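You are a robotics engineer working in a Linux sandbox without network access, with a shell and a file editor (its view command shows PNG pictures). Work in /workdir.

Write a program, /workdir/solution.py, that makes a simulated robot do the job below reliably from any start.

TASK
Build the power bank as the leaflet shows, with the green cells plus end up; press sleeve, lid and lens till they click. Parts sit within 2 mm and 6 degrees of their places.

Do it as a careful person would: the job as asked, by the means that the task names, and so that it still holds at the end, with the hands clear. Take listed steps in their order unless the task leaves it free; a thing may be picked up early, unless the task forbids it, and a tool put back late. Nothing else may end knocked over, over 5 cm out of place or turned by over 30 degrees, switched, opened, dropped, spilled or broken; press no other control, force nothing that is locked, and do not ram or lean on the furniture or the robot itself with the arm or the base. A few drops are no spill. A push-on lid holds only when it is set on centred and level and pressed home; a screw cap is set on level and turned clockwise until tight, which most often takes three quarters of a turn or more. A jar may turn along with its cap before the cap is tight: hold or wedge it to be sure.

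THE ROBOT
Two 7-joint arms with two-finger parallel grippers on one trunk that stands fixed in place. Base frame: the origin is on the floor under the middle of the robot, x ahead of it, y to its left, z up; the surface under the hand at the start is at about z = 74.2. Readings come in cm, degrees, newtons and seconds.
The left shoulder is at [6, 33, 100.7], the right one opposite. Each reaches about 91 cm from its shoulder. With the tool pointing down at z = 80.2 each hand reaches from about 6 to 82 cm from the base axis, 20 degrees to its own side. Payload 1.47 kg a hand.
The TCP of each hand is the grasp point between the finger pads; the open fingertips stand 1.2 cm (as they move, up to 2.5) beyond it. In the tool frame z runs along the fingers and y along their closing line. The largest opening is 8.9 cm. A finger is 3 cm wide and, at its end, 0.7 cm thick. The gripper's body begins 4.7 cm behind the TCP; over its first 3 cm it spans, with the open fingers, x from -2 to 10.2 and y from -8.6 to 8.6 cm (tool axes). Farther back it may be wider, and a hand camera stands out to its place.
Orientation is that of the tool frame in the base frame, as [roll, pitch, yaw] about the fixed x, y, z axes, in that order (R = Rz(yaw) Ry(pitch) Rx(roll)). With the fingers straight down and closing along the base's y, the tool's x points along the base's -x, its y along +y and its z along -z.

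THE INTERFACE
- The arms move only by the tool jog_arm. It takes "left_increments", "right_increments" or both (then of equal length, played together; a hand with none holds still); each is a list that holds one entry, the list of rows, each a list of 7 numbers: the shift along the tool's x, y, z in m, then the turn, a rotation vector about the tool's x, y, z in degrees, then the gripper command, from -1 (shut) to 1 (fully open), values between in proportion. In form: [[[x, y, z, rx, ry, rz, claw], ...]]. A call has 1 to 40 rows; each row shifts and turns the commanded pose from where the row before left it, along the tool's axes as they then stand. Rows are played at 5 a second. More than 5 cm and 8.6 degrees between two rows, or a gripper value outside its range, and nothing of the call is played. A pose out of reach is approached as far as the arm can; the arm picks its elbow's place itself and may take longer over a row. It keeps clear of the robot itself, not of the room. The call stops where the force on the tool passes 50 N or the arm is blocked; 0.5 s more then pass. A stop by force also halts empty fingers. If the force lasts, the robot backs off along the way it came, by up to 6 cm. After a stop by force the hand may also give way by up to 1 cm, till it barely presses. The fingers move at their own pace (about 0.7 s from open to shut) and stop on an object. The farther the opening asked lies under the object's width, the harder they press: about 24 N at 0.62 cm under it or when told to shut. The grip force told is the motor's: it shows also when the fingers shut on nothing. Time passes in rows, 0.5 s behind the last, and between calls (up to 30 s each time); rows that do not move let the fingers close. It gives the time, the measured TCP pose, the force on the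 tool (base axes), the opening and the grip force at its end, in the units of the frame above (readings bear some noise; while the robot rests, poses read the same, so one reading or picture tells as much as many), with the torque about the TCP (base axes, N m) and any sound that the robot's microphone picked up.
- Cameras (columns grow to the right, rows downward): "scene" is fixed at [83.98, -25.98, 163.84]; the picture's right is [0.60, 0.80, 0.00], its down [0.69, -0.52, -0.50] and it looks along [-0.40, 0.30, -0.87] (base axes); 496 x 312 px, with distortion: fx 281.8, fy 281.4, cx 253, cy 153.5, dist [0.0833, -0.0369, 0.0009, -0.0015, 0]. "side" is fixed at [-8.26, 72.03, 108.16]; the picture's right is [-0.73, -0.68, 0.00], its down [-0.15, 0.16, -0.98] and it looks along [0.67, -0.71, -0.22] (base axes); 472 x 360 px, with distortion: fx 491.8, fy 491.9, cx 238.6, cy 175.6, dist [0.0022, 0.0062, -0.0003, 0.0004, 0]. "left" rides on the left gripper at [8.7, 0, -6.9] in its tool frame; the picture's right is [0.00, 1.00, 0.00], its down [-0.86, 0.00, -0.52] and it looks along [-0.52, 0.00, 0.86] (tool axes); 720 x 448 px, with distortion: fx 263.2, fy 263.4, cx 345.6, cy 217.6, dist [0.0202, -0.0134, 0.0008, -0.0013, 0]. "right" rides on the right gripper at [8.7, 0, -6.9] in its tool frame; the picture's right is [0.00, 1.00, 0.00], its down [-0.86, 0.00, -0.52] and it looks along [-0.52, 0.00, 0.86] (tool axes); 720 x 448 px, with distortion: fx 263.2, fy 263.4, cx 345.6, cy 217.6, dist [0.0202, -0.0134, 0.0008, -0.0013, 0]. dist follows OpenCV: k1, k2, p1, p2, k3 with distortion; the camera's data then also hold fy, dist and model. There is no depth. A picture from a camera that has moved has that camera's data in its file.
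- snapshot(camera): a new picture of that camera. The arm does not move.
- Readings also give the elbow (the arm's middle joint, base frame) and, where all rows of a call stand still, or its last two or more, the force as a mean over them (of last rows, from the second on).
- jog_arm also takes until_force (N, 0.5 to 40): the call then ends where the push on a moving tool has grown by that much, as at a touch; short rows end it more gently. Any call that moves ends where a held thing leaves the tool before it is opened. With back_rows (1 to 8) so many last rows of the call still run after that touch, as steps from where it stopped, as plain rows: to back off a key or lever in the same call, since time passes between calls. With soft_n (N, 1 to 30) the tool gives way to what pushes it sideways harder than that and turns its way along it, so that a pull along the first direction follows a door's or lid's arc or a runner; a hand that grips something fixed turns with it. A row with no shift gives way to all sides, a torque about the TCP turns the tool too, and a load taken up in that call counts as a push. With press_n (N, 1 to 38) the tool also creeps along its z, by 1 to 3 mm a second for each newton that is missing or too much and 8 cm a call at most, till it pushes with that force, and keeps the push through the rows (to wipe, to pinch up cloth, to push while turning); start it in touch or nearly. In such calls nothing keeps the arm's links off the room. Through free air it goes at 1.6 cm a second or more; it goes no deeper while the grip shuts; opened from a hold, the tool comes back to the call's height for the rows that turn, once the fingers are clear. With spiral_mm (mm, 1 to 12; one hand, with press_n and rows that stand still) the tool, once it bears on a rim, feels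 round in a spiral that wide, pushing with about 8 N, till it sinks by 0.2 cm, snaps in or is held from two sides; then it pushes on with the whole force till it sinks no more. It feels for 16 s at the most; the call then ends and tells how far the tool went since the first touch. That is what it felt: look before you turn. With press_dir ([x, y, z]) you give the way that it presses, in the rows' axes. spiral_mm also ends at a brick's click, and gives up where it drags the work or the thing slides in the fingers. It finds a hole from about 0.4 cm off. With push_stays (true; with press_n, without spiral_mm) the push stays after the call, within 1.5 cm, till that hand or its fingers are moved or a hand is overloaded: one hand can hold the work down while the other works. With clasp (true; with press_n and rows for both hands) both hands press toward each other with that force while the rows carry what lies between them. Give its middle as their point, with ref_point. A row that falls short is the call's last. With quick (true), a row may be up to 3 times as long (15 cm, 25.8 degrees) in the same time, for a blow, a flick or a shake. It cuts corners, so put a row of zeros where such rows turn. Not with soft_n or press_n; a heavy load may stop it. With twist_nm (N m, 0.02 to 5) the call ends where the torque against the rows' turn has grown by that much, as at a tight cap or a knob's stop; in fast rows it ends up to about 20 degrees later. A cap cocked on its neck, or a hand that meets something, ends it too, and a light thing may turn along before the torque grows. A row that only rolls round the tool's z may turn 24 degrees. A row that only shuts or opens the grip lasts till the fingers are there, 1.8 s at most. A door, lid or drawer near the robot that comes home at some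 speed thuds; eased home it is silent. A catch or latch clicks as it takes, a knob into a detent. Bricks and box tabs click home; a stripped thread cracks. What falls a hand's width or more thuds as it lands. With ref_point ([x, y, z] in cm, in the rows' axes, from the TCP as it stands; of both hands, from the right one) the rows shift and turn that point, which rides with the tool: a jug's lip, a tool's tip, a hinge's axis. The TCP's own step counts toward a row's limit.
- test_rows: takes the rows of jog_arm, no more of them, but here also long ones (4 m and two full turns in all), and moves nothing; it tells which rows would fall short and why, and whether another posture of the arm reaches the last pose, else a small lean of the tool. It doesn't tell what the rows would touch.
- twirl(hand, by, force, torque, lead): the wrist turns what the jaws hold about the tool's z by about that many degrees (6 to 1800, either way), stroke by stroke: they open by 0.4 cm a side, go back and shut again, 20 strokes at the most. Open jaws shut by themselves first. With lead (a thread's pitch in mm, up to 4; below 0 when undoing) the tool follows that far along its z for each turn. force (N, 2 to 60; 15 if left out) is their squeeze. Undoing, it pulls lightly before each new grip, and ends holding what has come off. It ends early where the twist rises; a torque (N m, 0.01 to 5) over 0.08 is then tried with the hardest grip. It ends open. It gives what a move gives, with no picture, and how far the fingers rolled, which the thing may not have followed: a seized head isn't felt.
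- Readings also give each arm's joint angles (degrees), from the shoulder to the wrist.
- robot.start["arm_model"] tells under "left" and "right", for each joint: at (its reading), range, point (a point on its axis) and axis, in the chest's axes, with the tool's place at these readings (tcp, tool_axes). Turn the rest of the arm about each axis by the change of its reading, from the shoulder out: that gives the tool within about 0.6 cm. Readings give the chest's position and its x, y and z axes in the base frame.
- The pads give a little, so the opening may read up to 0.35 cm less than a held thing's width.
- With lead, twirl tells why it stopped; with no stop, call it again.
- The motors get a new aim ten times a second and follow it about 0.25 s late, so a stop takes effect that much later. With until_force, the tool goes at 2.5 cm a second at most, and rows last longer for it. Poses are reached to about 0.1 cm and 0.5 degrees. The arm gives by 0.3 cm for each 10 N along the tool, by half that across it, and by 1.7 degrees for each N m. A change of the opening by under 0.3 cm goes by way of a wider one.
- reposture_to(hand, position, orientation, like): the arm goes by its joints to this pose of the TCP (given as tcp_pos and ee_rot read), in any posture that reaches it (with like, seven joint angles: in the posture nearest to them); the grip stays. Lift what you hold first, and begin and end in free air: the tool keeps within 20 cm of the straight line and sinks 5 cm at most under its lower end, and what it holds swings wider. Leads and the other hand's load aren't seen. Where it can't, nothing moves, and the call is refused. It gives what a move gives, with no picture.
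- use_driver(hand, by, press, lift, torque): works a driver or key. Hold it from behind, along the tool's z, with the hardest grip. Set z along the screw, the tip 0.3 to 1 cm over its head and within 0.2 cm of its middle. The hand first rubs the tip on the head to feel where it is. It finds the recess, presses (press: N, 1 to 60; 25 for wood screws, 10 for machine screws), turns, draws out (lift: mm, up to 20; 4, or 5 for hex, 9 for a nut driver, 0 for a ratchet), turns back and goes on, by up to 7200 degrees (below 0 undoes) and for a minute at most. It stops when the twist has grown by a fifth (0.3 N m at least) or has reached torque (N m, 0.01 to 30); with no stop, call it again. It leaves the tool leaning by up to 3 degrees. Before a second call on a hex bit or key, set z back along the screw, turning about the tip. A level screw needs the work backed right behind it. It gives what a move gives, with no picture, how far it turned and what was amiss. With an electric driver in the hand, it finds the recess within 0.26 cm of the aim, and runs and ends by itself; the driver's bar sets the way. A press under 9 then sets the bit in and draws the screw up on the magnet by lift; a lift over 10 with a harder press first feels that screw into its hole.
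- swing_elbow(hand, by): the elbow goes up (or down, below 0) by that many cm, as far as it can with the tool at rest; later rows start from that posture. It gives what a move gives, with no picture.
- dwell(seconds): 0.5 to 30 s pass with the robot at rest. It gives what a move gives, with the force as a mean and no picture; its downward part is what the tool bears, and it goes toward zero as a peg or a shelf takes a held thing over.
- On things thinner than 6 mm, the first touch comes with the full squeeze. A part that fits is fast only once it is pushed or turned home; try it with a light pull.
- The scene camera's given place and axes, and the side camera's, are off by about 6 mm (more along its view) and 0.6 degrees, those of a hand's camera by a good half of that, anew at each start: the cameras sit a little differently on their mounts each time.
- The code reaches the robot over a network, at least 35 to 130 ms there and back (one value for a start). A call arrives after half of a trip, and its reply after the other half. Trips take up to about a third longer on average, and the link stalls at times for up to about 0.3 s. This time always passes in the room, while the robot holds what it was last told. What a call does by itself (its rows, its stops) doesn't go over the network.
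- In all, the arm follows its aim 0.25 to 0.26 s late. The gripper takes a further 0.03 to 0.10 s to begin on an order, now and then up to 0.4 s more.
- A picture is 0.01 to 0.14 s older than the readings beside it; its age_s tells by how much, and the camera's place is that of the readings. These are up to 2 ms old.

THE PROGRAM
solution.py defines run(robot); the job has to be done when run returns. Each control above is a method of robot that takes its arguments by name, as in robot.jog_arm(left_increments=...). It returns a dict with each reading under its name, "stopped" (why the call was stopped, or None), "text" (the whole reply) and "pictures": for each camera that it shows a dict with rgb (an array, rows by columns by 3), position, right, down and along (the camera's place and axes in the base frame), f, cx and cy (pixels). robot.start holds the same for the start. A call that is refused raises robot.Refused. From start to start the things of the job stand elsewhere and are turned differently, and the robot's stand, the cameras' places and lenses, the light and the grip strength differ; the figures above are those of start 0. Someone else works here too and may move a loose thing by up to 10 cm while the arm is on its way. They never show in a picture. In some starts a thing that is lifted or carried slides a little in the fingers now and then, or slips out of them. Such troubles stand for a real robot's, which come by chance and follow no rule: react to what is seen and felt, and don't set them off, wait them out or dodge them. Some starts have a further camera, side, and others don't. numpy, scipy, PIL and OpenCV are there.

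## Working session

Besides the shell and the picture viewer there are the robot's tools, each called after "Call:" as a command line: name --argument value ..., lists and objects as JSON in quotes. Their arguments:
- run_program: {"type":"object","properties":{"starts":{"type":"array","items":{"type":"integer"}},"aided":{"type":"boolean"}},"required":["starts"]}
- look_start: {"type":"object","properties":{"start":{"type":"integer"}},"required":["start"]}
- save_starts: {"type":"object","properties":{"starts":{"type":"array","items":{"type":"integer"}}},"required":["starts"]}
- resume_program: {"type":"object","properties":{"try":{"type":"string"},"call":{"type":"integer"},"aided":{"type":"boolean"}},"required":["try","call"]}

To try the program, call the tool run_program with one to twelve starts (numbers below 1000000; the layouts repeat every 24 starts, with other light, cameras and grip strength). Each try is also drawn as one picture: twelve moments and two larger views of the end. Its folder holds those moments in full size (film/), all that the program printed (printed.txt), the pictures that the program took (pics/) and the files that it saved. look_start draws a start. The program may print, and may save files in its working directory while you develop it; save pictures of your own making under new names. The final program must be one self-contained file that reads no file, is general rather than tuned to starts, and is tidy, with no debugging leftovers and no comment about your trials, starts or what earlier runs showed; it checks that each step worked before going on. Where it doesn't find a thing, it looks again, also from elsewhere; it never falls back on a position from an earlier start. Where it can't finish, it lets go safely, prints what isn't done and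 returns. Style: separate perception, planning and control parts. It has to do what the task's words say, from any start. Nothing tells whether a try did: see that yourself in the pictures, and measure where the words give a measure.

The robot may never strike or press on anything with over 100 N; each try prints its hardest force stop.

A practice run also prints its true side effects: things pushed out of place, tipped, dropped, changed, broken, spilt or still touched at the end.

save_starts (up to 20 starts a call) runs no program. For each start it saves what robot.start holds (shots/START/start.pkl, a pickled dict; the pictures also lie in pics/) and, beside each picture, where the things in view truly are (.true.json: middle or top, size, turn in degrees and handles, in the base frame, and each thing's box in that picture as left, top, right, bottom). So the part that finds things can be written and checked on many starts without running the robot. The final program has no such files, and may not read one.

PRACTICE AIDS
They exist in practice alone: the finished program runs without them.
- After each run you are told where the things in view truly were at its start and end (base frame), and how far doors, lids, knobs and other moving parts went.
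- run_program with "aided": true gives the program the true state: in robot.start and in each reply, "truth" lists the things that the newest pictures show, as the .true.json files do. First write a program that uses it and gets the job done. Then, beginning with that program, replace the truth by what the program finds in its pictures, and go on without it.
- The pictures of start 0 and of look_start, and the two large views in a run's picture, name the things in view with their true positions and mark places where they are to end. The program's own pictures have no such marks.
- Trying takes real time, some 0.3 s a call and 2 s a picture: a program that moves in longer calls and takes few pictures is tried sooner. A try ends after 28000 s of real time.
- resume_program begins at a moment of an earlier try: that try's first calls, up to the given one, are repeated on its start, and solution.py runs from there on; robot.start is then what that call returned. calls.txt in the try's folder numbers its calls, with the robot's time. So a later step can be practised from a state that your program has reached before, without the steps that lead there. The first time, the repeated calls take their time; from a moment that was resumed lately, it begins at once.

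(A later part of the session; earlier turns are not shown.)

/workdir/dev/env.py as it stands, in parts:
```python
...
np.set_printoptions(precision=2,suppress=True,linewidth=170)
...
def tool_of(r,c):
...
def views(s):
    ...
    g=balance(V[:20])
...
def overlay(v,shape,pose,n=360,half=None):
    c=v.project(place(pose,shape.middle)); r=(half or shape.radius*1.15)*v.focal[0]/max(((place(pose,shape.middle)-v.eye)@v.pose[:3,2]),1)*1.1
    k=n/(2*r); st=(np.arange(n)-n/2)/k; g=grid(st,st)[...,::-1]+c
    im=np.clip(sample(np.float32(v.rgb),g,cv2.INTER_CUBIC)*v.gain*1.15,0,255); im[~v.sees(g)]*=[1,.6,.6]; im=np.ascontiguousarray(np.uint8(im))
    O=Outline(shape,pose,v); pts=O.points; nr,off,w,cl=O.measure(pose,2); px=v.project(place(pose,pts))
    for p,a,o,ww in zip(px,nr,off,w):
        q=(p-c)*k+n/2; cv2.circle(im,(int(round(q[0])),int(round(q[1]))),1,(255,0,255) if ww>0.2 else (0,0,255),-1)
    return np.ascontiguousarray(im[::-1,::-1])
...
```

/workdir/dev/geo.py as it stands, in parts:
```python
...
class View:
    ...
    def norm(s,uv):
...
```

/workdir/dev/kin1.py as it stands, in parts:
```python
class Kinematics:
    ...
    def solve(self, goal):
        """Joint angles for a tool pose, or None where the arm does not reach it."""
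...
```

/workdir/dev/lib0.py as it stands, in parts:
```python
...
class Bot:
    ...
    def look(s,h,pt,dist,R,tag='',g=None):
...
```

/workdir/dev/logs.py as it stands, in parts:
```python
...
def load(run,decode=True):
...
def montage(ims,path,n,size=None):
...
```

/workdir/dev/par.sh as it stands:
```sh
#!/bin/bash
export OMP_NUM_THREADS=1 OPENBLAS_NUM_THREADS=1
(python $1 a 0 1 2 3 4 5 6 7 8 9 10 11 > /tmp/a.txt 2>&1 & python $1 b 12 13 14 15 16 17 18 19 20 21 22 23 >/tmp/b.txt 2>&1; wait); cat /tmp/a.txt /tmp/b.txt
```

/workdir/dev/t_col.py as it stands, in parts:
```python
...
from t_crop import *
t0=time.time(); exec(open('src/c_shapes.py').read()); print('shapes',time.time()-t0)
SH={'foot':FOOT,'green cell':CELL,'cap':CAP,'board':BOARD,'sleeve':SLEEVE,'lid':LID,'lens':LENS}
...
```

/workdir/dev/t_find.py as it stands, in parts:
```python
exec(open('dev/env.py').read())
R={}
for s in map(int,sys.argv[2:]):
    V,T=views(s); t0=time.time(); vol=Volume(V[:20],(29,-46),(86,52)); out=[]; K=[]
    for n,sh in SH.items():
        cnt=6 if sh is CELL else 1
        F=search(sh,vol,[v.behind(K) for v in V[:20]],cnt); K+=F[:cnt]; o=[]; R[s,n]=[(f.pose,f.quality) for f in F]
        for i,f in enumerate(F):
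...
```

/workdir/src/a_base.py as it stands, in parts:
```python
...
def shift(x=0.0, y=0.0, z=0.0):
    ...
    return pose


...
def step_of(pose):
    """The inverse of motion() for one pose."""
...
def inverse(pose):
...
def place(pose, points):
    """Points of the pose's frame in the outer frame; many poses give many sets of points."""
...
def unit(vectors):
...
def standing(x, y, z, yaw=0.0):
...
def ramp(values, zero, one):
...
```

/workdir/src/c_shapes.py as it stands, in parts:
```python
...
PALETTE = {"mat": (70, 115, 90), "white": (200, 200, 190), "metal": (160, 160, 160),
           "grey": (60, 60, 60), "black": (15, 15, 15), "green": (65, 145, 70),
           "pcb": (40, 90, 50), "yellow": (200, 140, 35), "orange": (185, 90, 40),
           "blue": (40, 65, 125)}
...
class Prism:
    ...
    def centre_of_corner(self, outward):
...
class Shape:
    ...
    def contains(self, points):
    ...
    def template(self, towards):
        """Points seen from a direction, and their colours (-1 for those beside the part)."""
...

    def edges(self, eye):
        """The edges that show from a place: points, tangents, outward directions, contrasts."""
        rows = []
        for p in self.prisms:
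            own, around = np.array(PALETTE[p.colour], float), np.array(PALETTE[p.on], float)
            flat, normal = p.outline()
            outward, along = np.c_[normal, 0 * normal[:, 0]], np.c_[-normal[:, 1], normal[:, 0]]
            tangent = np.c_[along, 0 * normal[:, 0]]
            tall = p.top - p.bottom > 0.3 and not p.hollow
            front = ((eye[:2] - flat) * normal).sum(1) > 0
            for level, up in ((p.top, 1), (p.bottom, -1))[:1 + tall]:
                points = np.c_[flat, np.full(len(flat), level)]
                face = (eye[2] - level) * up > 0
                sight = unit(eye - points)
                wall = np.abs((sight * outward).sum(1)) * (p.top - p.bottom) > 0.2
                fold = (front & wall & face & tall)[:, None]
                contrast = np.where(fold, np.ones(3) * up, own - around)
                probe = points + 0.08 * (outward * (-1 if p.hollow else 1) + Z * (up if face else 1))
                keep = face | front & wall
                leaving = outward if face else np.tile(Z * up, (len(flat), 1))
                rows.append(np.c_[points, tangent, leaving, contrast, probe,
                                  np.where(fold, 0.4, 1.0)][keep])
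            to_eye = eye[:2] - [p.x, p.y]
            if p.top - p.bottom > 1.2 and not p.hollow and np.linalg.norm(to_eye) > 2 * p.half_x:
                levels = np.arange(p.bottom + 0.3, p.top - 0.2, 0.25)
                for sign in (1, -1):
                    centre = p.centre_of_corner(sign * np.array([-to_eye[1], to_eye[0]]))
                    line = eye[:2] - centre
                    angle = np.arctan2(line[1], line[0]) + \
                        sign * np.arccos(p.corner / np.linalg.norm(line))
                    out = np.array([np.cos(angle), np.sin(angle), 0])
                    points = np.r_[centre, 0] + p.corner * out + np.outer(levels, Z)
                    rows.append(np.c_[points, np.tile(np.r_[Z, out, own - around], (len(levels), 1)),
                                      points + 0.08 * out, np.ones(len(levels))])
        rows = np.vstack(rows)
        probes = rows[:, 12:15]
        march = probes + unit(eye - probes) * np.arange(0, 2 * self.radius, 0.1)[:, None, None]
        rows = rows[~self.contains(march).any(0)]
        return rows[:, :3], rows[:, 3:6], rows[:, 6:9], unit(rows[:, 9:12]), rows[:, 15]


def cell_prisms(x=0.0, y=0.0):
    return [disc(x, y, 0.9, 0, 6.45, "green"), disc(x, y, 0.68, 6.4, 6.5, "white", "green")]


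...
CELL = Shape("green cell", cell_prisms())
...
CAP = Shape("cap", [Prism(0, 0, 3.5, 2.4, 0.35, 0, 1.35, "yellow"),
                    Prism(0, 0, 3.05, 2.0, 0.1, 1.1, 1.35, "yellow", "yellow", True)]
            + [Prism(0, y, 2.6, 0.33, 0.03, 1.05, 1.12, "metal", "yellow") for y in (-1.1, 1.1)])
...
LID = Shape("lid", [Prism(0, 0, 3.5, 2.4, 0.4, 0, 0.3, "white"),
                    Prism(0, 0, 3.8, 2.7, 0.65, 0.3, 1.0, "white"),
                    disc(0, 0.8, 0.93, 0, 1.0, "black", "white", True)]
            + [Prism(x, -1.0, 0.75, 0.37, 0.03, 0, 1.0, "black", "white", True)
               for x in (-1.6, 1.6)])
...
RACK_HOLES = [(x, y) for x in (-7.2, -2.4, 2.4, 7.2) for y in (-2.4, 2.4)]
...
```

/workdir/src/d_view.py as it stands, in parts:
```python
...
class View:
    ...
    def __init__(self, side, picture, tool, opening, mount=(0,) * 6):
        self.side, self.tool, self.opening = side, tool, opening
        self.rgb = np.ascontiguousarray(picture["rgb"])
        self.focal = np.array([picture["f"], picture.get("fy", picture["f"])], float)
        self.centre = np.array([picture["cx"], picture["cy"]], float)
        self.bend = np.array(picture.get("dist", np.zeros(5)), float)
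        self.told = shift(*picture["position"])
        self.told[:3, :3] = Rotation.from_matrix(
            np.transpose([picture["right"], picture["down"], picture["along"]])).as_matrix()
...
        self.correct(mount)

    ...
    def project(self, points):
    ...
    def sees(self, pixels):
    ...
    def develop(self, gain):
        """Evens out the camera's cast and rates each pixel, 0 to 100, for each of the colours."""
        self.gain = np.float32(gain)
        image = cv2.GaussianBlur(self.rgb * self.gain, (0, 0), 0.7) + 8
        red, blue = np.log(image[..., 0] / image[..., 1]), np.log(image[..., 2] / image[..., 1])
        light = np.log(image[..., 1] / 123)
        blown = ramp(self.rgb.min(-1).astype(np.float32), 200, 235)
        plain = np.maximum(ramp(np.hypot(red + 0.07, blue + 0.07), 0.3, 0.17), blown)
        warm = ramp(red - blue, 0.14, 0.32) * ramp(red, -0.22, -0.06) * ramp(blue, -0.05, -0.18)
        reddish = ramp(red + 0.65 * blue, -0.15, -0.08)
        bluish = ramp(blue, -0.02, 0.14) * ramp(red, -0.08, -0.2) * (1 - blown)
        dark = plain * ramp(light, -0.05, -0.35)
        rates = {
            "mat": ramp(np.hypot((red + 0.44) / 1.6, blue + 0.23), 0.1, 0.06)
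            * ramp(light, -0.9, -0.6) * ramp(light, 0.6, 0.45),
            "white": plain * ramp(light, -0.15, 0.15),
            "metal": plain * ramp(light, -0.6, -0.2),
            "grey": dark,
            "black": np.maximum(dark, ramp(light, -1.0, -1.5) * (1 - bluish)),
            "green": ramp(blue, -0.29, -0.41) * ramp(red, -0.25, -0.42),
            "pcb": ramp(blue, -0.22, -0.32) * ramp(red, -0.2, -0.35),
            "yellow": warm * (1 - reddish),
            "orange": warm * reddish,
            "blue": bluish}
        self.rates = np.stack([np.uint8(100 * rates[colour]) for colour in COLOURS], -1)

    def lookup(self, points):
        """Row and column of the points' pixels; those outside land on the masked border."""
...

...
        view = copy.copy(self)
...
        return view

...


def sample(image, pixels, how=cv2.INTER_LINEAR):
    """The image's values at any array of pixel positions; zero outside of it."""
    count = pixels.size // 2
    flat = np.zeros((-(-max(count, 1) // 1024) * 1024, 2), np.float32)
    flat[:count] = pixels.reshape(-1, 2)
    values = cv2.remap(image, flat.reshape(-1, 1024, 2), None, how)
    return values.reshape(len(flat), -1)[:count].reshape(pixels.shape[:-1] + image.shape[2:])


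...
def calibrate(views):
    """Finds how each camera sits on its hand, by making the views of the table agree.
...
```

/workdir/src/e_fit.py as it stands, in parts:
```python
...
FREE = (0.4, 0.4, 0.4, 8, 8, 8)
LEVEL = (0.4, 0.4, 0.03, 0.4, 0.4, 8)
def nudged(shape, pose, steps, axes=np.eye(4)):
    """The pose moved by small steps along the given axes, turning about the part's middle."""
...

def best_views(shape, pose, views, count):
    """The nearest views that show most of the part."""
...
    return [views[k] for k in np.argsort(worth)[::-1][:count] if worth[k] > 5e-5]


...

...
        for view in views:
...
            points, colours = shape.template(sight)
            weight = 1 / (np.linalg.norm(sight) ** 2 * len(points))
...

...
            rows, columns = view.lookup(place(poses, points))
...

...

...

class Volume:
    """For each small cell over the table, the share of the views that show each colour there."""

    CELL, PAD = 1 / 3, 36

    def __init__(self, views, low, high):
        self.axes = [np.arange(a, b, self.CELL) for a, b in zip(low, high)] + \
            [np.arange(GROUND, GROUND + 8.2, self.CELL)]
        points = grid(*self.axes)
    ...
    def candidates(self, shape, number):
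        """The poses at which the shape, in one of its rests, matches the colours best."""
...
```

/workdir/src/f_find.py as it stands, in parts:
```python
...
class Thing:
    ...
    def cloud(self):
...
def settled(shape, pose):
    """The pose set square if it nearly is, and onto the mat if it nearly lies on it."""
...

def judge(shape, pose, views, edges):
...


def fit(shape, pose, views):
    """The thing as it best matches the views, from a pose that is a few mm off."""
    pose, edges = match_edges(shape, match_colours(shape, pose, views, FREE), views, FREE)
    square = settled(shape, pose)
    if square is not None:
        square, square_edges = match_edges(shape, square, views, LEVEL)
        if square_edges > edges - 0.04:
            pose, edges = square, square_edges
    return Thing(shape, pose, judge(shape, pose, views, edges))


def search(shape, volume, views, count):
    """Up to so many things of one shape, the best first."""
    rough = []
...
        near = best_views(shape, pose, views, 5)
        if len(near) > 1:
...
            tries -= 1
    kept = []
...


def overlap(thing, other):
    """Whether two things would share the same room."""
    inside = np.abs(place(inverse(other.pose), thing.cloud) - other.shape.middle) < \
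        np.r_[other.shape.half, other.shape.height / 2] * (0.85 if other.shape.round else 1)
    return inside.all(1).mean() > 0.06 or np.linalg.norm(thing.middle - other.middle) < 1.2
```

```bash
cd /workdir; python - <<'E'
s=open('src/d_view.py').read()
a=s.index('    def without(self'); b=s.index('def sample(')
s=s[:a]+'''    def behind(self, things):
        """This view, knowing of things that may hide others."""
        view = copy.copy(self)
        view.blinds = list(things)
        return view

    def shows(self, points):
        """Which of the points are not hidden by the boxes round those things."""
        shown = np.ones(len(points), bool)
        for thing in self.blinds:
            back = inverse(thing.pose @ shift(*thing.shape.middle))
            start = place(back, points)
            way = place(back, self.eye) - start + 1e-9
            walls = np.sign(way) * (np.r_[thing.shape.half, thing.shape.height / 2] + 0.05)
            enter, leave = ((-walls - start) / way).max(1), ((walls - start) / way).min(1)
            shown &= np.maximum(enter, 0) + 0.25 / np.linalg.norm(way, axis=1) > np.minimum(leave, 1)
        return shown


'''+s[b:]
s=s.replace("        self.gain = self.rates = None\n","        self.gain, self.rates, self.blinds = None, None, []\n")
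s=s.replace("    calibrate.dbg = (weight, error, points, sine, unknown)\n","")
open('src/d_view.py','w').write(s)

s=open('src/e_fit.py').read()
a=s.index('def best_views('); b=s.index('class Volume')
s=s[:a]+'''def best_views(shape, pose, views, count):
    """The nearest views that show most of the part."""
    points = place(pose, shape.cloud[::len(shape.cloud) // 40])
    worth = [view.clear[view.lookup(points)].mean() ** 2
             / np.linalg.norm(view.eye - points.mean(0)) ** 2 for view in views]
    return [views[k] for k in np.argsort(worth)[::-1][:count] if worth[k] > 5e-5]


class Palette:
    """The colours that some views should show of a shape near some pose."""

    def __init__(self, shape, pose, views):
        self.shape, self.samples, self.most = shape, [], 1e-9
        for view in views:
            sight = place(inverse(pose), view.eye) - shape.middle
            points, colours = shape.template(sight)
            weight = 1 / (np.linalg.norm(sight) ** 2 * len(points))
            shown = view.shows(place(pose, points))
            self.samples.append((view, points[shown], colours[shown], weight))
            self.most += weight * len(points)

    def tally(self, poses):
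        """For each pose and colour, and last for the part's outside: the hits and the tries."""
        hits, tries = np.zeros((2, len(poses), len(COLOURS) + 1))
        for view, points, colours, weight in self.samples:
            rows, columns = view.lookup(place(poses, points))
            rates = view.rates[rows, columns, np.where(colours < 0, self.shape.colour, colours)]
            clear, groups = view.clear[rows, columns], weight * np.eye(len(COLOURS) + 1)[colours]
            hits += (clear * np.where(colours < 0, 100 - rates, rates) / 100) @ groups
            tries += clear @ groups
        return hits, tries

    def likeness(self, poses):
        """How well the views bear out each of the poses, from -1 to 1."""
        hits, tries = self.tally(poses)
        return (2 * hits - tries).sum(1) / (tries.sum(1) + 0.03 * self.most)

    def verdict(self, pose):
        """A stricter figure, from 0 to 1, in which each of the colours has to be there."""
        hits, tries = (row[0] for row in self.tally(pose[None]))
        powers = np.sqrt(tries) / (np.sqrt(tries).sum() + 1e-9)
        shown = tries.sum() / self.most
        return np.prod((0.02 + hits / (tries + 1e-9)) ** powers) * ramp(shown, 0.05, 0.25)


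def match_colours(shape, pose, views, spread, axes=np.eye(4), rounds=8):
    """Draws poses round the given one, ever closer round those whose colours match best."""
    random, palette = np.random.default_rng(0), Palette(shape, pose, views)
    mean, scatter = np.zeros(6), np.diag(np.square(spread, dtype=float))
    for _ in range(rounds):
        steps = np.r_[[mean], random.multivariate_normal(mean, scatter, 110, method="cholesky")]
        score = palette.likeness(nudged(shape, pose, steps, axes))
        elite = steps[np.argsort(0.004 * ((steps / spread) ** 2).sum(1) - score)[:16]]
        scatter = 0.7 * (elite - mean).T @ (elite - mean) / len(elite) + 0.2 * scatter
        mean = elite.mean(0)
    return nudged(shape, pose, mean, axes)


class Outline:
    """The edges that one view should show of a shape near some pose."""

    def __init__(self, shape, pose, view):
        edges = shape.edges(place(inverse(pose), view.eye))
        shown = view.shows(place(pose, edges[0] + 0.1 * edges[2]))
        self.points, self.tangents, self.outward, self.contrast, self.trust = (
            column[shown] for column in edges)
        self.view, self.image = view, np.float32(view.rgb)

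    def measure(self, pose, reach):
        """The edges' normals in the picture, how far off they lie, weights, and what is clear."""
        pixels, ahead, outside = (self.view.project(place(pose, self.points + 0.02 * way))
                                  for way in (0, self.tangents, self.outward))
        along = (ahead - pixels) / 0.02
        normals = unit(along[:, ::-1] * [1, -1])
        normals *= np.sign(((outside - pixels) * normals).sum(1))[:, None]
        steps = np.arange(-reach - 1.5, reach + 1.6, 0.5)
        lines = pixels[:, None] + steps[:, None] * normals[:, None]
        profile = sample(self.image, lines + np.multiply.outer([-1, 0, 1], unit(along)[:, None]))
        profile = np.einsum("nsc,nc->ns", profile.mean(0) * self.view.gain, self.contrast)
        slope = ndimage.gaussian_filter1d(-profile, 1.4, axis=1, order=1, mode="nearest") * 2
        before, here, after = slope[:, 1:-3], slope[:, 2:-2], slope[:, 3:-1]
        peaks = np.where((here > before) & (here >= after), here, 0)
        peak = (np.sqrt(np.maximum(peaks, 0)) * np.exp(-(steps[2:-2] / reach) ** 2)).argmax(1)
        a, b, c = (values[np.arange(len(peak)), peak] for values in (before, peaks, after))
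        offsets = steps[2:-2][peak] + np.clip((c - a) / np.maximum(2 * b - a - c, 1e-6), -1, 1) / 4
        clear = self.view.sees(lines[:, [1, len(steps) // 2, -2]]).all(1) * self.trust
        length = np.minimum(np.linalg.norm(along, axis=1) / 12, 1)
        return normals, offsets, ramp(b, 1.5, 10) * clear * length, clear


def match_edges(shape, pose, views, spread, axes=np.eye(4), expected=None):
    """Moves the pose till its edges lie on those of the pictures.

    `spread` tells how far it may stray from the expected pose. Also returns the share of
    the edges in view that were found.
    """
    expected = pose if expected is None else expected
    pivot = axes.copy()
    pivot[:3, 3] = place(expected, shape.middle)
    step = step_of(inverse(pivot) @ pose @ inverse(expected) @ pivot)
    stiffness, found = np.asarray(spread, float) ** -2, 0.0
    outlines = [Outline(shape, pose, view) for view in views]
    for reach, scale in ((4, 2.5), (3, 1.5), (2.5, 1.0), (2, 0.7), (2, 0.7)):
        poses = nudged(shape, expected, step + np.r_[[np.zeros(6)], np.eye(6) * 0.01], axes)
        normal, pull, hits, shown = np.diag(stiffness), -stiffness * step, 0, 1e-9
        for outline in outlines:
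            normals, offsets, weight, clear = outline.measure(poses[0], reach)
            pixels = outline.view.project(place(poses, outline.points))
            jacobian = ((pixels[1:] - pixels[0]) * normals).sum(-1) / 0.01
            hits += (clear * (weight > 0) * (np.abs(offsets) < 1.2)).sum()
            shown += clear.sum()
            weight = weight / (1 + (offsets / scale) ** 2) ** 1.5 * 0.6
            normal += (jacobian * weight) @ jacobian.T
            pull += jacobian @ (weight * offsets)
        step, found = step + np.linalg.solve(normal, pull), hits / shown
    return nudged(shape, expected, step, axes), found


'''+s[b:]
open('src/e_fit.py','w').write(s)

s=open('src/f_find.py').read()
a=s.index('def judge('); b=s.index('def overlap(')
s=s[:a]+'''def judge(shape, pose, views, edges):
    """One figure for how well both the colours and the edges bear out a pose."""
    return np.sqrt(Palette(shape, pose, views).verdict(pose) * edges)


def fit(shape, pose, views):
    """The thing as it best matches the views, from a pose that is a few mm off."""
    pose, edges = match_edges(shape, match_colours(shape, pose, views, FREE), views, FREE)
    square = settled(shape, pose)
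    if square is not None:
        square, square_edges = match_edges(shape, square, views, LEVEL)
        if square_edges > edges - 0.04:
            pose, edges = square, square_edges
    return Thing(shape, pose, judge(shape, pose, views, edges))


def search(shape, volume, views, count):
    """Up to so many things of one shape, the best first."""
    rough = []
    for pose in volume.candidates(shape, 16 + 5 * count):
        near = best_views(shape, pose, views, 5)
        if len(near) > 1:
            pose = match_colours(shape, pose, near, np.multiply(FREE, 1.5), rounds=3)
            rough.append(Thing(shape, pose, Palette(shape, pose, near).verdict(pose)))
    found, tries = [], 3 + 3 * count
    for guess in sorted(rough, key=lambda thing: -thing.quality):
        sure = [thing for thing in found if thing.quality > 0.75]
        if tries and len(sure) < count and not any(overlap(guess, other) for other in sure):
            found.append(fit(shape, guess.pose, best_views(shape, guess.pose, views, 6)))
            tries -= 1
    kept = []
    for thing in sorted(found, key=lambda thing: -thing.quality):
        if not any(overlap(thing, other) for other in kept):
            kept.append(thing)
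    return kept[:count + 1]


'''+s[b:]
open('src/f_find.py','w').write(s)
s=open('dev/env.py').read()
s=s.replace("pts,nr,off,w,cl=edge_offsets(shape,pose,v,2);","O=Outline(shape,pose,v); pts=O.points; nr,off,w,cl=O.measure(pose,2);")
s=s.replace("SH={'foot':FOOT,'green cell':CELL,'cap':CAP,'board':BOARD,'sleeve':SLEEVE,'lid':LID,'lens':LENS,'cell rack':RACK}","SH={'cell rack':RACK,'board':BOARD,'foot':FOOT,'sleeve':SLEEVE,'cap':CAP,'lid':LID,'lens':LENS,'green cell':CELL}")
open('dev/env.py','w').write(s)
s=open('dev/t_find.py').read()
s=s.replace("out=[]\n","out=[]; K=[]\n").replace("F=search(sh,vol,V[:20],cnt);","F=search(sh,vol,[v.behind(K) for v in V[:20]],cnt); K+=F[:cnt];")
open('dev/t_find.py','w').write(s)
E
export OMP_NUM_THREADS=1 OPENBLAS_NUM_THREADS=1; (python dev/t_find.py a 2 6 7 18 & python dev/t_find.py b 13 17 21 11; wait)
```

```text
2 17s rack 0.84 | oard 0.72 0.37x | foot 0.88 | eeve 0.89 | cap 0.76 | lid 0.86 | lens 0.87!![ 0.1  -0.03  0.13] y0 t6 | cell 0.89 0.87 0.83 0.82 0.76 0.70 0.26x
13 19s rack 0.87 | oard 0.75 0.23x | foot 0.88 | eeve 0.89 | cap 0.72 | lid 0.93 | lens 0.86!![-0.03  0.    0.17] y0 t8 | cell 0.86 0.85 0.81 0.80 0.45!![ 0.91 -0.23 -2.46] y0 t57 0.32!![21.8  -2.14 -2.05] y0 t48 0.26x
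17 12s rack 0.86 | oard 0.80 | foot 0.85 | eeve 0.89 | cap 0.73 | lid 0.85 | lens 0.84!![-0.03  0.09  0.18] y0 t5 | cell 0.89 0.86 0.85 0.79 0.78 0.77
6 15s rack 0.86 | oard 0.68 0.25x | foot 0.84 | eeve 0.84 | cap 0.79 | lid 0.85 | lens 0.86 | cell 0.89 0.88 0.88 0.88 0.86 0.76
21 14s rack 0.88 | oard 0.72 0.21x | foot 0.81 | eeve 0.83 | cap 0.82 | lid 0.93 | lens 0.87!![0.03 0.02 0.16] y0 t5 | cell 0.93 0.91 0.87 0.72 0.72 0.37!![ 0.11 -0.47  0.24] y0 t19 0.30x
7 17s rack 0.88 | oard 0.74 0.24x | foot 0.85 | eeve 0.91 | cap 0.77 | lid 0.97 | lens 0.83!![-0.01 -0.01  0.12] y0 t8 | cell 0.91 0.89 0.84 0.81 0.75 0.72 0.32x
11 12s rack 0.86 | oard 0.60 0.22x | foot 0.84 | eeve 0.94 | cap 0.76 | lid 0.92 | lens 0.79 | cell 0.90 0.88 0.86 0.85 0.82 0.64 0.31x
18 12s rack 0.84 | oard 0.69 0.21x | foot 0.86 | eeve 0.94 | cap 0.79 | lid 0.92 | lens 0.89!![-0.04 -0.02  0.23] y0 t6 | cell 0.94 0.90 0.87 0.86 0.79 0.76
```

```bash
cd /workdir; cat > /tmp/t.py <<'E'
exec(open('dev/env.py').read())
R=pickle.load(open('/tmp/foundb.pkl','rb')); ims=[]
for s in (13,21):
    V,T=views(s); K=[Thing(RACK,R[s,'cell rack'][0][0])]; W=[v.behind(K) for v in V[:20]]
    for t in T:
        if t['name']=='green cell' and t['centre'][2]>77.7:
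            P=shift(*t['centre'])@shift(z=-3.25); vs=best_views(CELL,P,W,6); f=fit(CELL,P,vs)
            h,tr=Palette(CELL,P,vs).tally(P[None]); print(s,t['centre'],f.middle,round(f.quality,2),(h/(tr+1e-9))[0])
            ims+=[overlay(v,CELL,P,250) for v in vs]
montage(ims[:36],'dev/m.png',6)
E
python /tmp/t.py
```

```text
13 [57.1, 27.9, 77.9] [57.12 27.92 77.88] 0.75 [0.   0.93 0.   0.   0.   0.37 0.   0.   0.   0.   1.  ]
13 [61.1, 22.4, 77.9] [61.09 22.43 77.9 ] 0.74 [0.   0.88 0.   0.   0.   0.31 0.   0.   0.   0.   1.  ]
21 [59.7, 20.0, 77.9] [59.63 20.02 77.93] 0.78 [0.   0.87 0.   0.   0.   0.42 0.   0.   0.   0.   0.98]
```

View /workdir/dev/m.png

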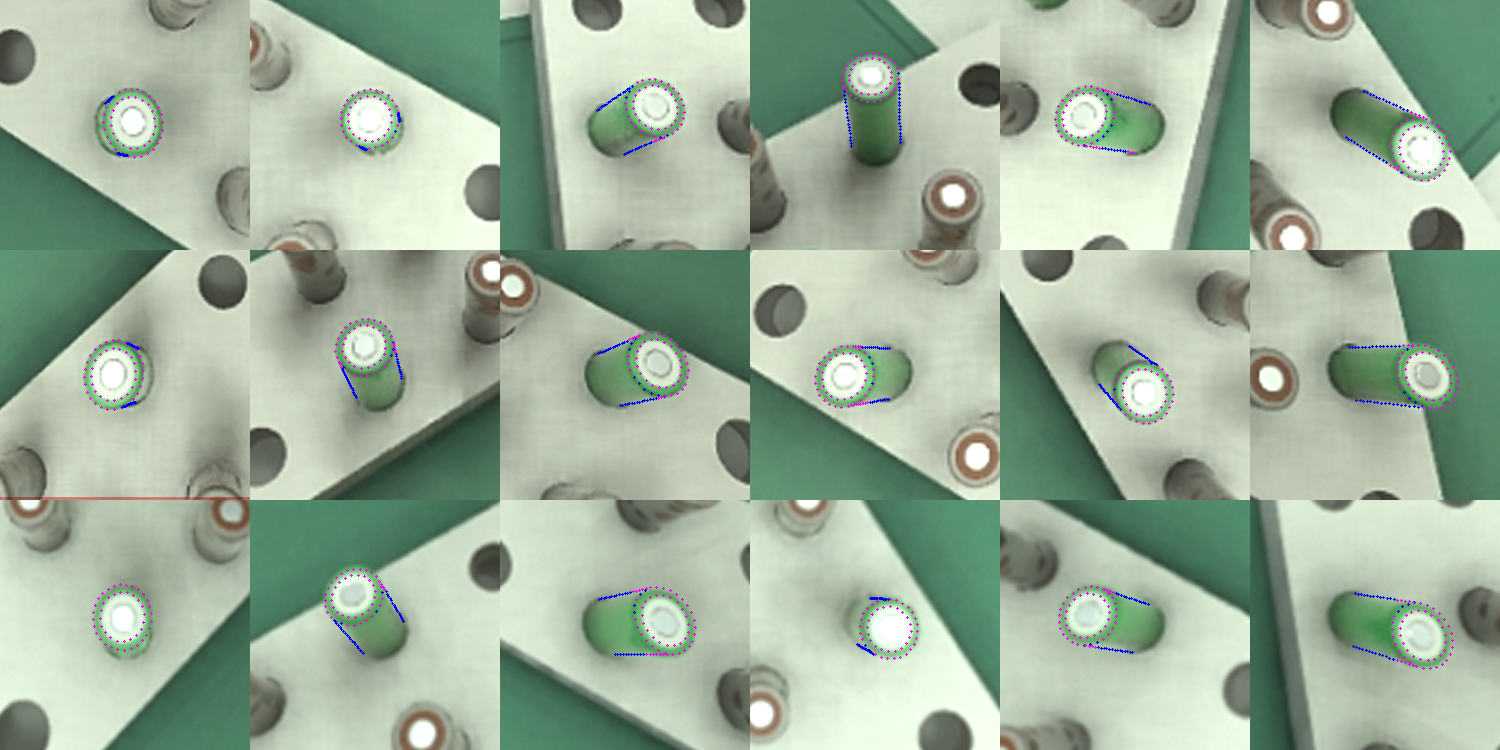

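```bash
cd /workdir; python - <<'E'
s=open('src/c_shapes.py').read()
a=s.index('    def edges(self'); b=s.index('def cell_prisms')
s=s[:a]+'''    def edges(self, eye):
        """The edges that show from a place.

        Returns points, tangents, outward directions, the prisms' numbers, and for the edges
        between two faces of one prism which of them is brighter (1: the inner one, else 0 or -1).
        """
        rows = []
        for number, p in enumerate(self.prisms):
            flat, normal = p.outline()
            outward = np.c_[normal, 0 * normal[:, 0]]
            tall = p.top - p.bottom > 0.3 and not p.hollow
            front = ((eye[:2] - flat) * normal).sum(1) > 0
            for level, up in ((p.top, 1), (p.bottom, -1))[:1 + tall]:
                points = np.c_[flat, np.full(len(flat), level)]
                face = (eye[2] - level) * up > 0
                wall = np.abs((unit(eye - points) * outward).sum(1)) * (p.top - p.bottom) > 0.2
                probe = points + 0.08 * (outward * (-1 if p.hollow else 1) + Z * (up if face else 1))
                leaving = outward if face else np.tile(Z * up, (len(flat), 1))
                rows.append(np.c_[points, np.cross(Z, outward), leaving, probe,
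                                  np.full(len(flat), number),
                                  up * (front & wall & face & tall)][face | front & wall])
            to_eye = eye[:2] - [p.x, p.y]
            if p.top - p.bottom > 1.2 and not p.hollow and np.linalg.norm(to_eye) > 2 * p.half_x:
                levels = np.arange(p.bottom + 0.3, p.top - 0.2, 0.25)
                for sign in (1, -1):
                    centre = p.centre_of_corner(sign * np.array([-to_eye[1], to_eye[0]]))
                    line = eye[:2] - centre
                    angle = np.arctan2(line[1], line[0]) + \\
                        sign * np.arccos(p.corner / np.linalg.norm(line))
                    out = np.array([np.cos(angle), np.sin(angle), 0])
                    rows += [[np.r_[point, Z, out, point + 0.08 * out, number, 0]]
                             for point in np.r_[centre, 0] + p.corner * out + np.outer(levels, Z)]
        rows = np.vstack(rows)
        probes = rows[:, 9:12]
        march = probes + unit(eye - probes) * np.arange(0, 2 * self.radius, 0.1)[:, None, None]
        rows = rows[~self.contains(march).any(0)]
        return rows[:, :3], rows[:, 3:6], rows[:, 6:9], rows[:, 12].astype(int), rows[:, 13]


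'''+s[b:]
open('src/c_shapes.py','w').write(s)
s=open('src/e_fit.py').read()
a=s.index('        edges = shape.edges(place'); b=s.index('    def measure(')
s=s[:a]+'''        edges = shape.edges(place(inverse(pose), view.eye))
        shown = view.shows(place(pose, edges[0] + 0.1 * edges[2]))
        self.points, self.tangents, self.outward, self.prisms, self.folds = (
            column[shown] for column in edges)
        self.inner, self.outer, self.bare = (np.array(column)[self.prisms] for column in zip(*[
            (PALETTE[p.colour], PALETTE[p.on], p.on == "mat") for p in shape.prisms]))
        self.view, self.image = view, np.float32(view.rgb)

    def contrast(self, beyond, colours):
        """How the colour should change inward across each edge, given what lies beyond it."""
        other = self.bare & (sample(self.view.rates[..., 0], beyond) < 30) & \\
            (np.linalg.norm(colours - self.inner, axis=1) > 50)
        change = self.inner - np.where(other[:, None], colours, self.outer)
        return unit(np.where(self.folds[:, None], self.folds[:, None], change))

'''+s[b:]
s=s.replace('''        profile = np.einsum("nsc,nc->ns", profile.mean(0) * self.view.gain, self.contrast)
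''','''        profile = profile.mean(0) * self.view.gain
        profile = np.einsum("nsc,nc->ns", profile, self.contrast(lines[:, -1], profile[:, -1]))
''').replace(".all(1) * self.trust\n",".all(1)\n        clear = clear * np.where(self.folds, 0.4, 1)\n")
open('src/e_fit.py','w').write(s)
s=open('src/d_view.py').read()
s=s.replace('''"green": ramp(blue, -0.29, -0.41) * ramp(red, -0.25, -0.42),''','''"green": ramp(blue - 0.43 * red, -0.11, -0.2) * ramp(red, -0.14, -0.27),''')
open('src/d_view.py','w').write(s)
s=open('src/f_find.py').read()
s=s.replace('''def search(shape, volume, views, count):
    """Up to so many things of one shape, the best first."""
    rough = []
    for pose in volume.candidates(shape, 16 + 5 * count):''','''def search(shape, volume, views, count, hints=()):
    """Up to so many things of one shape, the best first. `hints` are poses worth a look."""
    rough = []
    for pose in [*hints, *volume.candidates(shape, 16 + 4 * count)]:''')
open('src/f_find.py','w').write(s)
s=open('dev/t_find.py').read()
s=s.replace("for v in V[:20]],cnt);","for v in V[:20]],cnt,[K[0].pose@shift(x,y,0.5) for x,y in RACK_HOLES] if sh is CELL else ());")
open('dev/t_find.py','w').write(s)
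E
cat > dev/t_dim.py <<'E'
# regress edge offsets on per-edge dimensions, using truth for the start pose and level/ground priors
exec(open('dev/env.py').read())
import collections
D=collections.defaultdict(list)
for s in map(int,sys.argv[2:]):
    V,T=views(s)
    for n,sh in SH.items():
        for t in T:
            if n not in t['name'] or t['tilt']!=0 or abs(t['centre'][2]-sh.height/2-74.2)>0.11: continue
            if sh in(LID,CAP) and s in (6,8,18): continue
            best=None
            for flip in ((0,) if sh.round else (0,180)):
                P=standing(*t['centre'][:2],74.2,t['yaw']+flip); vs=best_views(sh,P,V,8)
                P,f=match_edges(sh,P,vs,(0.2,0.2,0.002,0.01,0.01,3))
                if best is None or f>best[0]: best=f,P,vs
            f,P,vs=best
            for v in vs:
                O=Outline(sh,P,v); nr,off,w,cl=O.measure(P,2.5); p0=v.project(place(P,O.points))
                out=np.cross(O.tangents,Z); vert=np.abs(O.tangents[:,2])>0.5; out[vert]=O.outward[vert]
                J=[((v.project(place(P,O.points+0.01*d))-p0)*nr).sum(1)/0.01 for d in (out,Z)]
                for i in range(len(off)):
                    if cl[i]>0:
                        kind='v' if vert[i] else ('z%.2f'%O.points[i,2])+('f' if O.folds[i] else '')
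                        side='' if sh.round else ('+x' if out[i,0]>.99 else '-x' if out[i,0]<-.99 else '+y' if out[i,1]>.99 else '-y' if out[i,1]<-.99 else 'c')
                        D[n,int(O.prisms[i]),kind,side].append((off[i],w[i],J[0][i],J[1][i]))
pickle.dump(dict(D),open('/tmp/dim%s.pkl'%sys.argv[1],'wb'))
E
cat > dev/t_dim2.py <<'E'
import pickle,numpy as np,collections,sys
D=collections.defaultdict(list)
for f in 'ab':
    for k,v in pickle.load(open('/tmp/dim%s.pkl'%f,'rb')).items():
        n,p,kind,side=k
        if n in('foot','cell rack') and p>(2 if n=='foot' else 0): p=3 if (n=='cell rack' or p<9) else 9; side=''
        if n not in('board','lid') or p<2 and n=='lid' or p==0: side=side.strip('+-')
        D[n,p,kind,side]+=v
last=None
for k in sorted(D):
    a=np.array(D[k])
    if len(a)<300 or (len(sys.argv)>1 and k[0] not in sys.argv[1:]): continue
    A=a[:,2:]; x=np.zeros(2)
    for it in range(8):
        r=a[:,0]-A@x; w=a[:,1]/(1+(r/0.8)**2)**1.5; x=np.linalg.solve(A.T*w@A+np.eye(2)*w.sum()*0.3,A.T*w@a[:,0])
    if k[:3]!=last: print('\n%s %d %s:'%k[:3],end=''); last=k[:3]
    print(' [%s out%+.2f z%+.2f in%.0f%%]'%(k[3],x[0],x[1],100*np.mean((a[:,1]>0)&(abs(r)<1))),end='')
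E
time dev/par.sh dev/t_dim.py; python dev/t_dim2.py
```

```text
board 0 z0.16: [c out-0.04 z-0.07 in79%] [x out+0.04 z-0.07 in74%] [y out+0.04 z-0.08 in75%]
board 1 z0.30: [c out-0.02 z-0.04 in99%]
board 2 z0.32: [c out-0.04 z-0.04 in97%]
board 3 z0.70: [+x out+0.04 z-0.09 in94%] [+y out+0.07 z-0.07 in99%] [-x out+0.04 z-0.10 in96%] [-y out-0.01 z-0.11 in98%] [c out-0.01 z-0.08 in94%]
board 4 z0.80: [c out-0.07 z+0.09 in91%]
real	0m56.227s
user	1m46.828s
sys	0m2.280s
Traceback (most recent call last):
  File "/workdir/dev/t_dim2.py", line 15, in <module>
    r=a[:,0]-A@x; w=a[:,1]/(1+(r/0.8)**2)**1.5; x=np.linalg.solve(A.T*w@A+np.eye(2)*w.sum()*0.3,A.T*w@a[:,0])
                                                  ~~~~~~~~~~~~~~~^^^^^^^^^^^^^^^^^^^^^^^^^^^^^^^^^^^^^^^^^^^^
numpy.linalg.LinAlgError: Singular matrix
```

```bash
cd /workdir; sed -i 's/np.eye(2)\*w.sum()\*0.3/np.eye(2)*(w.sum()*0.3+1e-6)/' dev/t_dim2.py; python dev/t_dim2.py; cat > /tmp/t.py <<'E'
exec(open('dev/env.py').read())
ims=[]
V,T=views(9)
for n in ('lens','cap','board','green cell','lid'):
    sh=SH[n]; t=[t for t in T if n in t['name'] and t['tilt']==0][0]; best=None
    for flip in ((0,) if sh.round else (0,180)):
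        P=standing(*t['centre'][:2],74.2,t['yaw']+flip); vs=best_views(sh,P,V,12)
        P,f=match_edges(sh,P,vs,(0.2,0.2,0.002,0.01,0.01,3))
        if best is None or f>best[0]: best=f,P,vs
    f,P,vs=best; vs.sort(key=lambda v:unit(v.eye-P[:3,3])[2])
    ims+=[overlay(v,sh,P,320,sh.radius*0.95) for v in [vs[0],vs[2],vs[4],vs[7],vs[-1]]]
montage(ims,'dev/m.png',5)
E
python /tmp/t.py
```

```text
board 0 z0.16: [c out-0.04 z-0.07 in79%] [x out+0.04 z-0.07 in74%] [y out+0.04 z-0.08 in75%]
board 1 z0.30: [c out-0.02 z-0.04 in99%]
board 2 z0.32: [c out-0.04 z-0.04 in97%]
board 3 z0.70: [+x out+0.04 z-0.09 in94%] [+y out+0.07 z-0.07 in99%] [-x out+0.04 z-0.10 in96%] [-y out-0.01 z-0.11 in98%] [c out-0.01 z-0.08 in94%]
board 4 z0.80: [c out-0.07 z+0.09 in91%]
board 5 z1.20: [+y out+0.00 z+0.00 in0%] [-y out+0.00 z+0.00 in0%] [c out+0.00 z+0.00 in0%]
board 6 z1.30: [+y out+0.02 z-0.04 in94%] [-y out+0.05 z+0.01 in93%] [c out-0.02 z-0.01 in90%]
board 7 z1.20: [+y out+0.00 z+0.00 in0%] [-y out+0.00 z+0.00 in0%] [c out+0.00 z+0.00 in0%]
board 8 z1.30: [+y out+0.02 z-0.05 in93%] [-y out+0.04 z+0.02 in90%] [c out-0.02 z-0.01 in91%]
cap 0 v: [c out-0.05 z-0.00 in90%]
cap 0 z0.00: [c out-0.13 z-0.05 in57%] [x out-0.10 z-0.09 in56%] [y out-0.12 z-0.11 in56%]
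cap 0 z1.35: [c out-0.04 z-0.22 in94%] [x out+0.01 z-0.23 in94%] [y out+0.01 z-0.25 in95%]
cap 0 z1.35f: [c out-0.04 z-0.28 in92%] [x out-0.01 z-0.28 in94%] [y out+0.01 z-0.27 in89%]
cap 1 z1.35: [c out+0.00 z+0.00 in0%] [x out+0.00 z+0.00 in0%] [y out+0.00 z+0.00 in0%]
cap 2 z1.12: [c out-0.06 z-0.02 in95%] [x out+0.01 z+0.01 in92%] [y out+0.03 z-0.02 in96%]
cap 3 z1.12: [c out-0.07 z-0.02 in94%] [x out+0.01 z+0.01 in91%] [y out+0.03 z-0.01 in96%]
cell rack 0 v: [c out-0.02 z-0.00 in57%]
cell rack 0 z0.00: [x out+0.02 z+0.31 in77%] [y out-0.03 z+0.15 in74%]
cell rack 0 z2.30: [c out-0.02 z-0.00 in96%] [x out+0.02 z-0.01 in97%] [y out+0.02 z-0.01 in94%]
cell rack 0 z2.30f: [x out+0.03 z-0.00 in97%] [y out+0.03 z+0.02 in100%]
cell rack 3 z2.30: [ out-0.03 z-0.01 in88%]
foot 0 z0.00: [c out-0.07 z+0.10 in96%] [x out-0.02 z+0.10 in95%] [y out-0.02 z+0.12 in77%]
foot 0 z0.80: [c out-0.02 z-0.16 in91%] [x out+0.03 z-0.25 in87%] [y out+0.02 z-0.20 in85%]
foot 0 z0.80f: [c out-0.15 z-0.20 in74%] [x out-0.11 z-0.21 in72%] [y out-0.09 z-0.17 in54%]
foot 1 v: [c out-0.02 z-0.00 in69%]
foot 1 z0.80: [c out-0.06 z-0.05 in69%] [x out-0.01 z-0.07 in49%] [y out-0.01 z-0.05 in45%]
foot 1 z3.60: [c out-0.03 z+0.01 in86%] [x out+0.01 z+0.00 in74%] [y out+0.01 z-0.02 in70%]
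foot 1 z3.60f: [c out-0.03 z+0.02 in70%] [x out+0.01 z+0.02 in88%] [y out-0.00 z-0.01 in85%]
foot 2 z3.60: [c out-0.02 z-0.01 in74%] [x out+0.01 z+0.00 in69%] [y out+0.01 z-0.00 in64%]
foot 3 z3.60: [ out-0.00 z-0.06 in84%]
foot 9 z0.80: [ out-0.02 z+0.06 in96%]
green cell 0 v: [ out-0.00 z-0.00 in78%]
green cell 0 z0.00: [ out-0.05 z+0.17 in55%]
green cell 0 z6.45: [ out+0.01 z-0.01 in92%]
green cell 0 z6.45f: [ out-0.19 z+0.02 in73%]
green cell 1 z6.50: [ out-0.01 z-0.04 in95%]
lens 0 z0.00: [ out+0.09 z+0.23 in79%]
lens 1 z0.60: [ out-0.16 z-0.23 in67%]
lens 1 z1.40: [ out+0.03 z-0.02 in94%]
lens 1 z1.40f: [ out-0.05 z+0.03 in79%]
lens 2 z1.50: [ out+0.08 z-0.07 in49%]
lid 1 z0.30: [c out-0.07 z-0.03 in58%] [x out-0.18 z-0.21 in53%] [y out-0.10 z-0.11 in64%]
lid 1 z1.00: [c out-0.01 z-0.00 in98%] [x out+0.03 z-0.01 in97%] [y out+0.03 z-0.01 in99%]
lid 1 z1.00f: [c out+0.01 z+0.03 in94%] [x out+0.06 z+0.07 in90%] [y out+0.01 z-0.01 in96%]
lid 2 z1.00: [+x out-0.03 z-0.02 in97%] [+y out-0.03 z-0.01 in98%] [-x out-0.03 z-0.02 in97%] [-y out-0.04 z-0.03 in99%] [c out-0.03 z-0.02 in98%]
lid 3 z1.00: [+x out-0.04 z-0.01 in97%] [+y out-0.01 z-0.01 in98%] [-x out-0.04 z-0.01 in98%] [-y out-0.01 z-0.02 in99%] [c out-0.11 z-0.01 in95%]
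lid 4 z1.00: [+x out-0.04 z-0.00 in97%] [+y out-0.01 z-0.00 in99%] [-x out-0.03 z-0.01 in98%] [-y out-0.02 z-0.02 in99%] [c out-0.11 z-0.01 in95%]
sleeve 0 v: [c out-0.06 z+0.00 in84%] [x out-0.02 z-0.00 in64%] [y out+0.01 z-0.00 in74%]
sleeve 0 z0.00: [c out-0.04 z+0.01 in94%] [x out+0.00 z-0.00 in87%] [y out-0.00 z+0.01 in82%]
sleeve 0 z7.70: [c out-0.03 z-0.03 in72%] [x out+0.01 z-0.02 in70%] [y out+0.02 z-0.04 in74%]
sleeve 0 z7.70f: [c out-0.02 z+0.01 in77%] [x out+0.00 z-0.02 in80%] [y out+0.00 z-0.02 in85%]
sleeve 1 z7.70: [c out-0.07 z+0.01 in90%] [x out-0.03 z+0.01 in90%] [y out-0.03 z+0.01 in92%]
```

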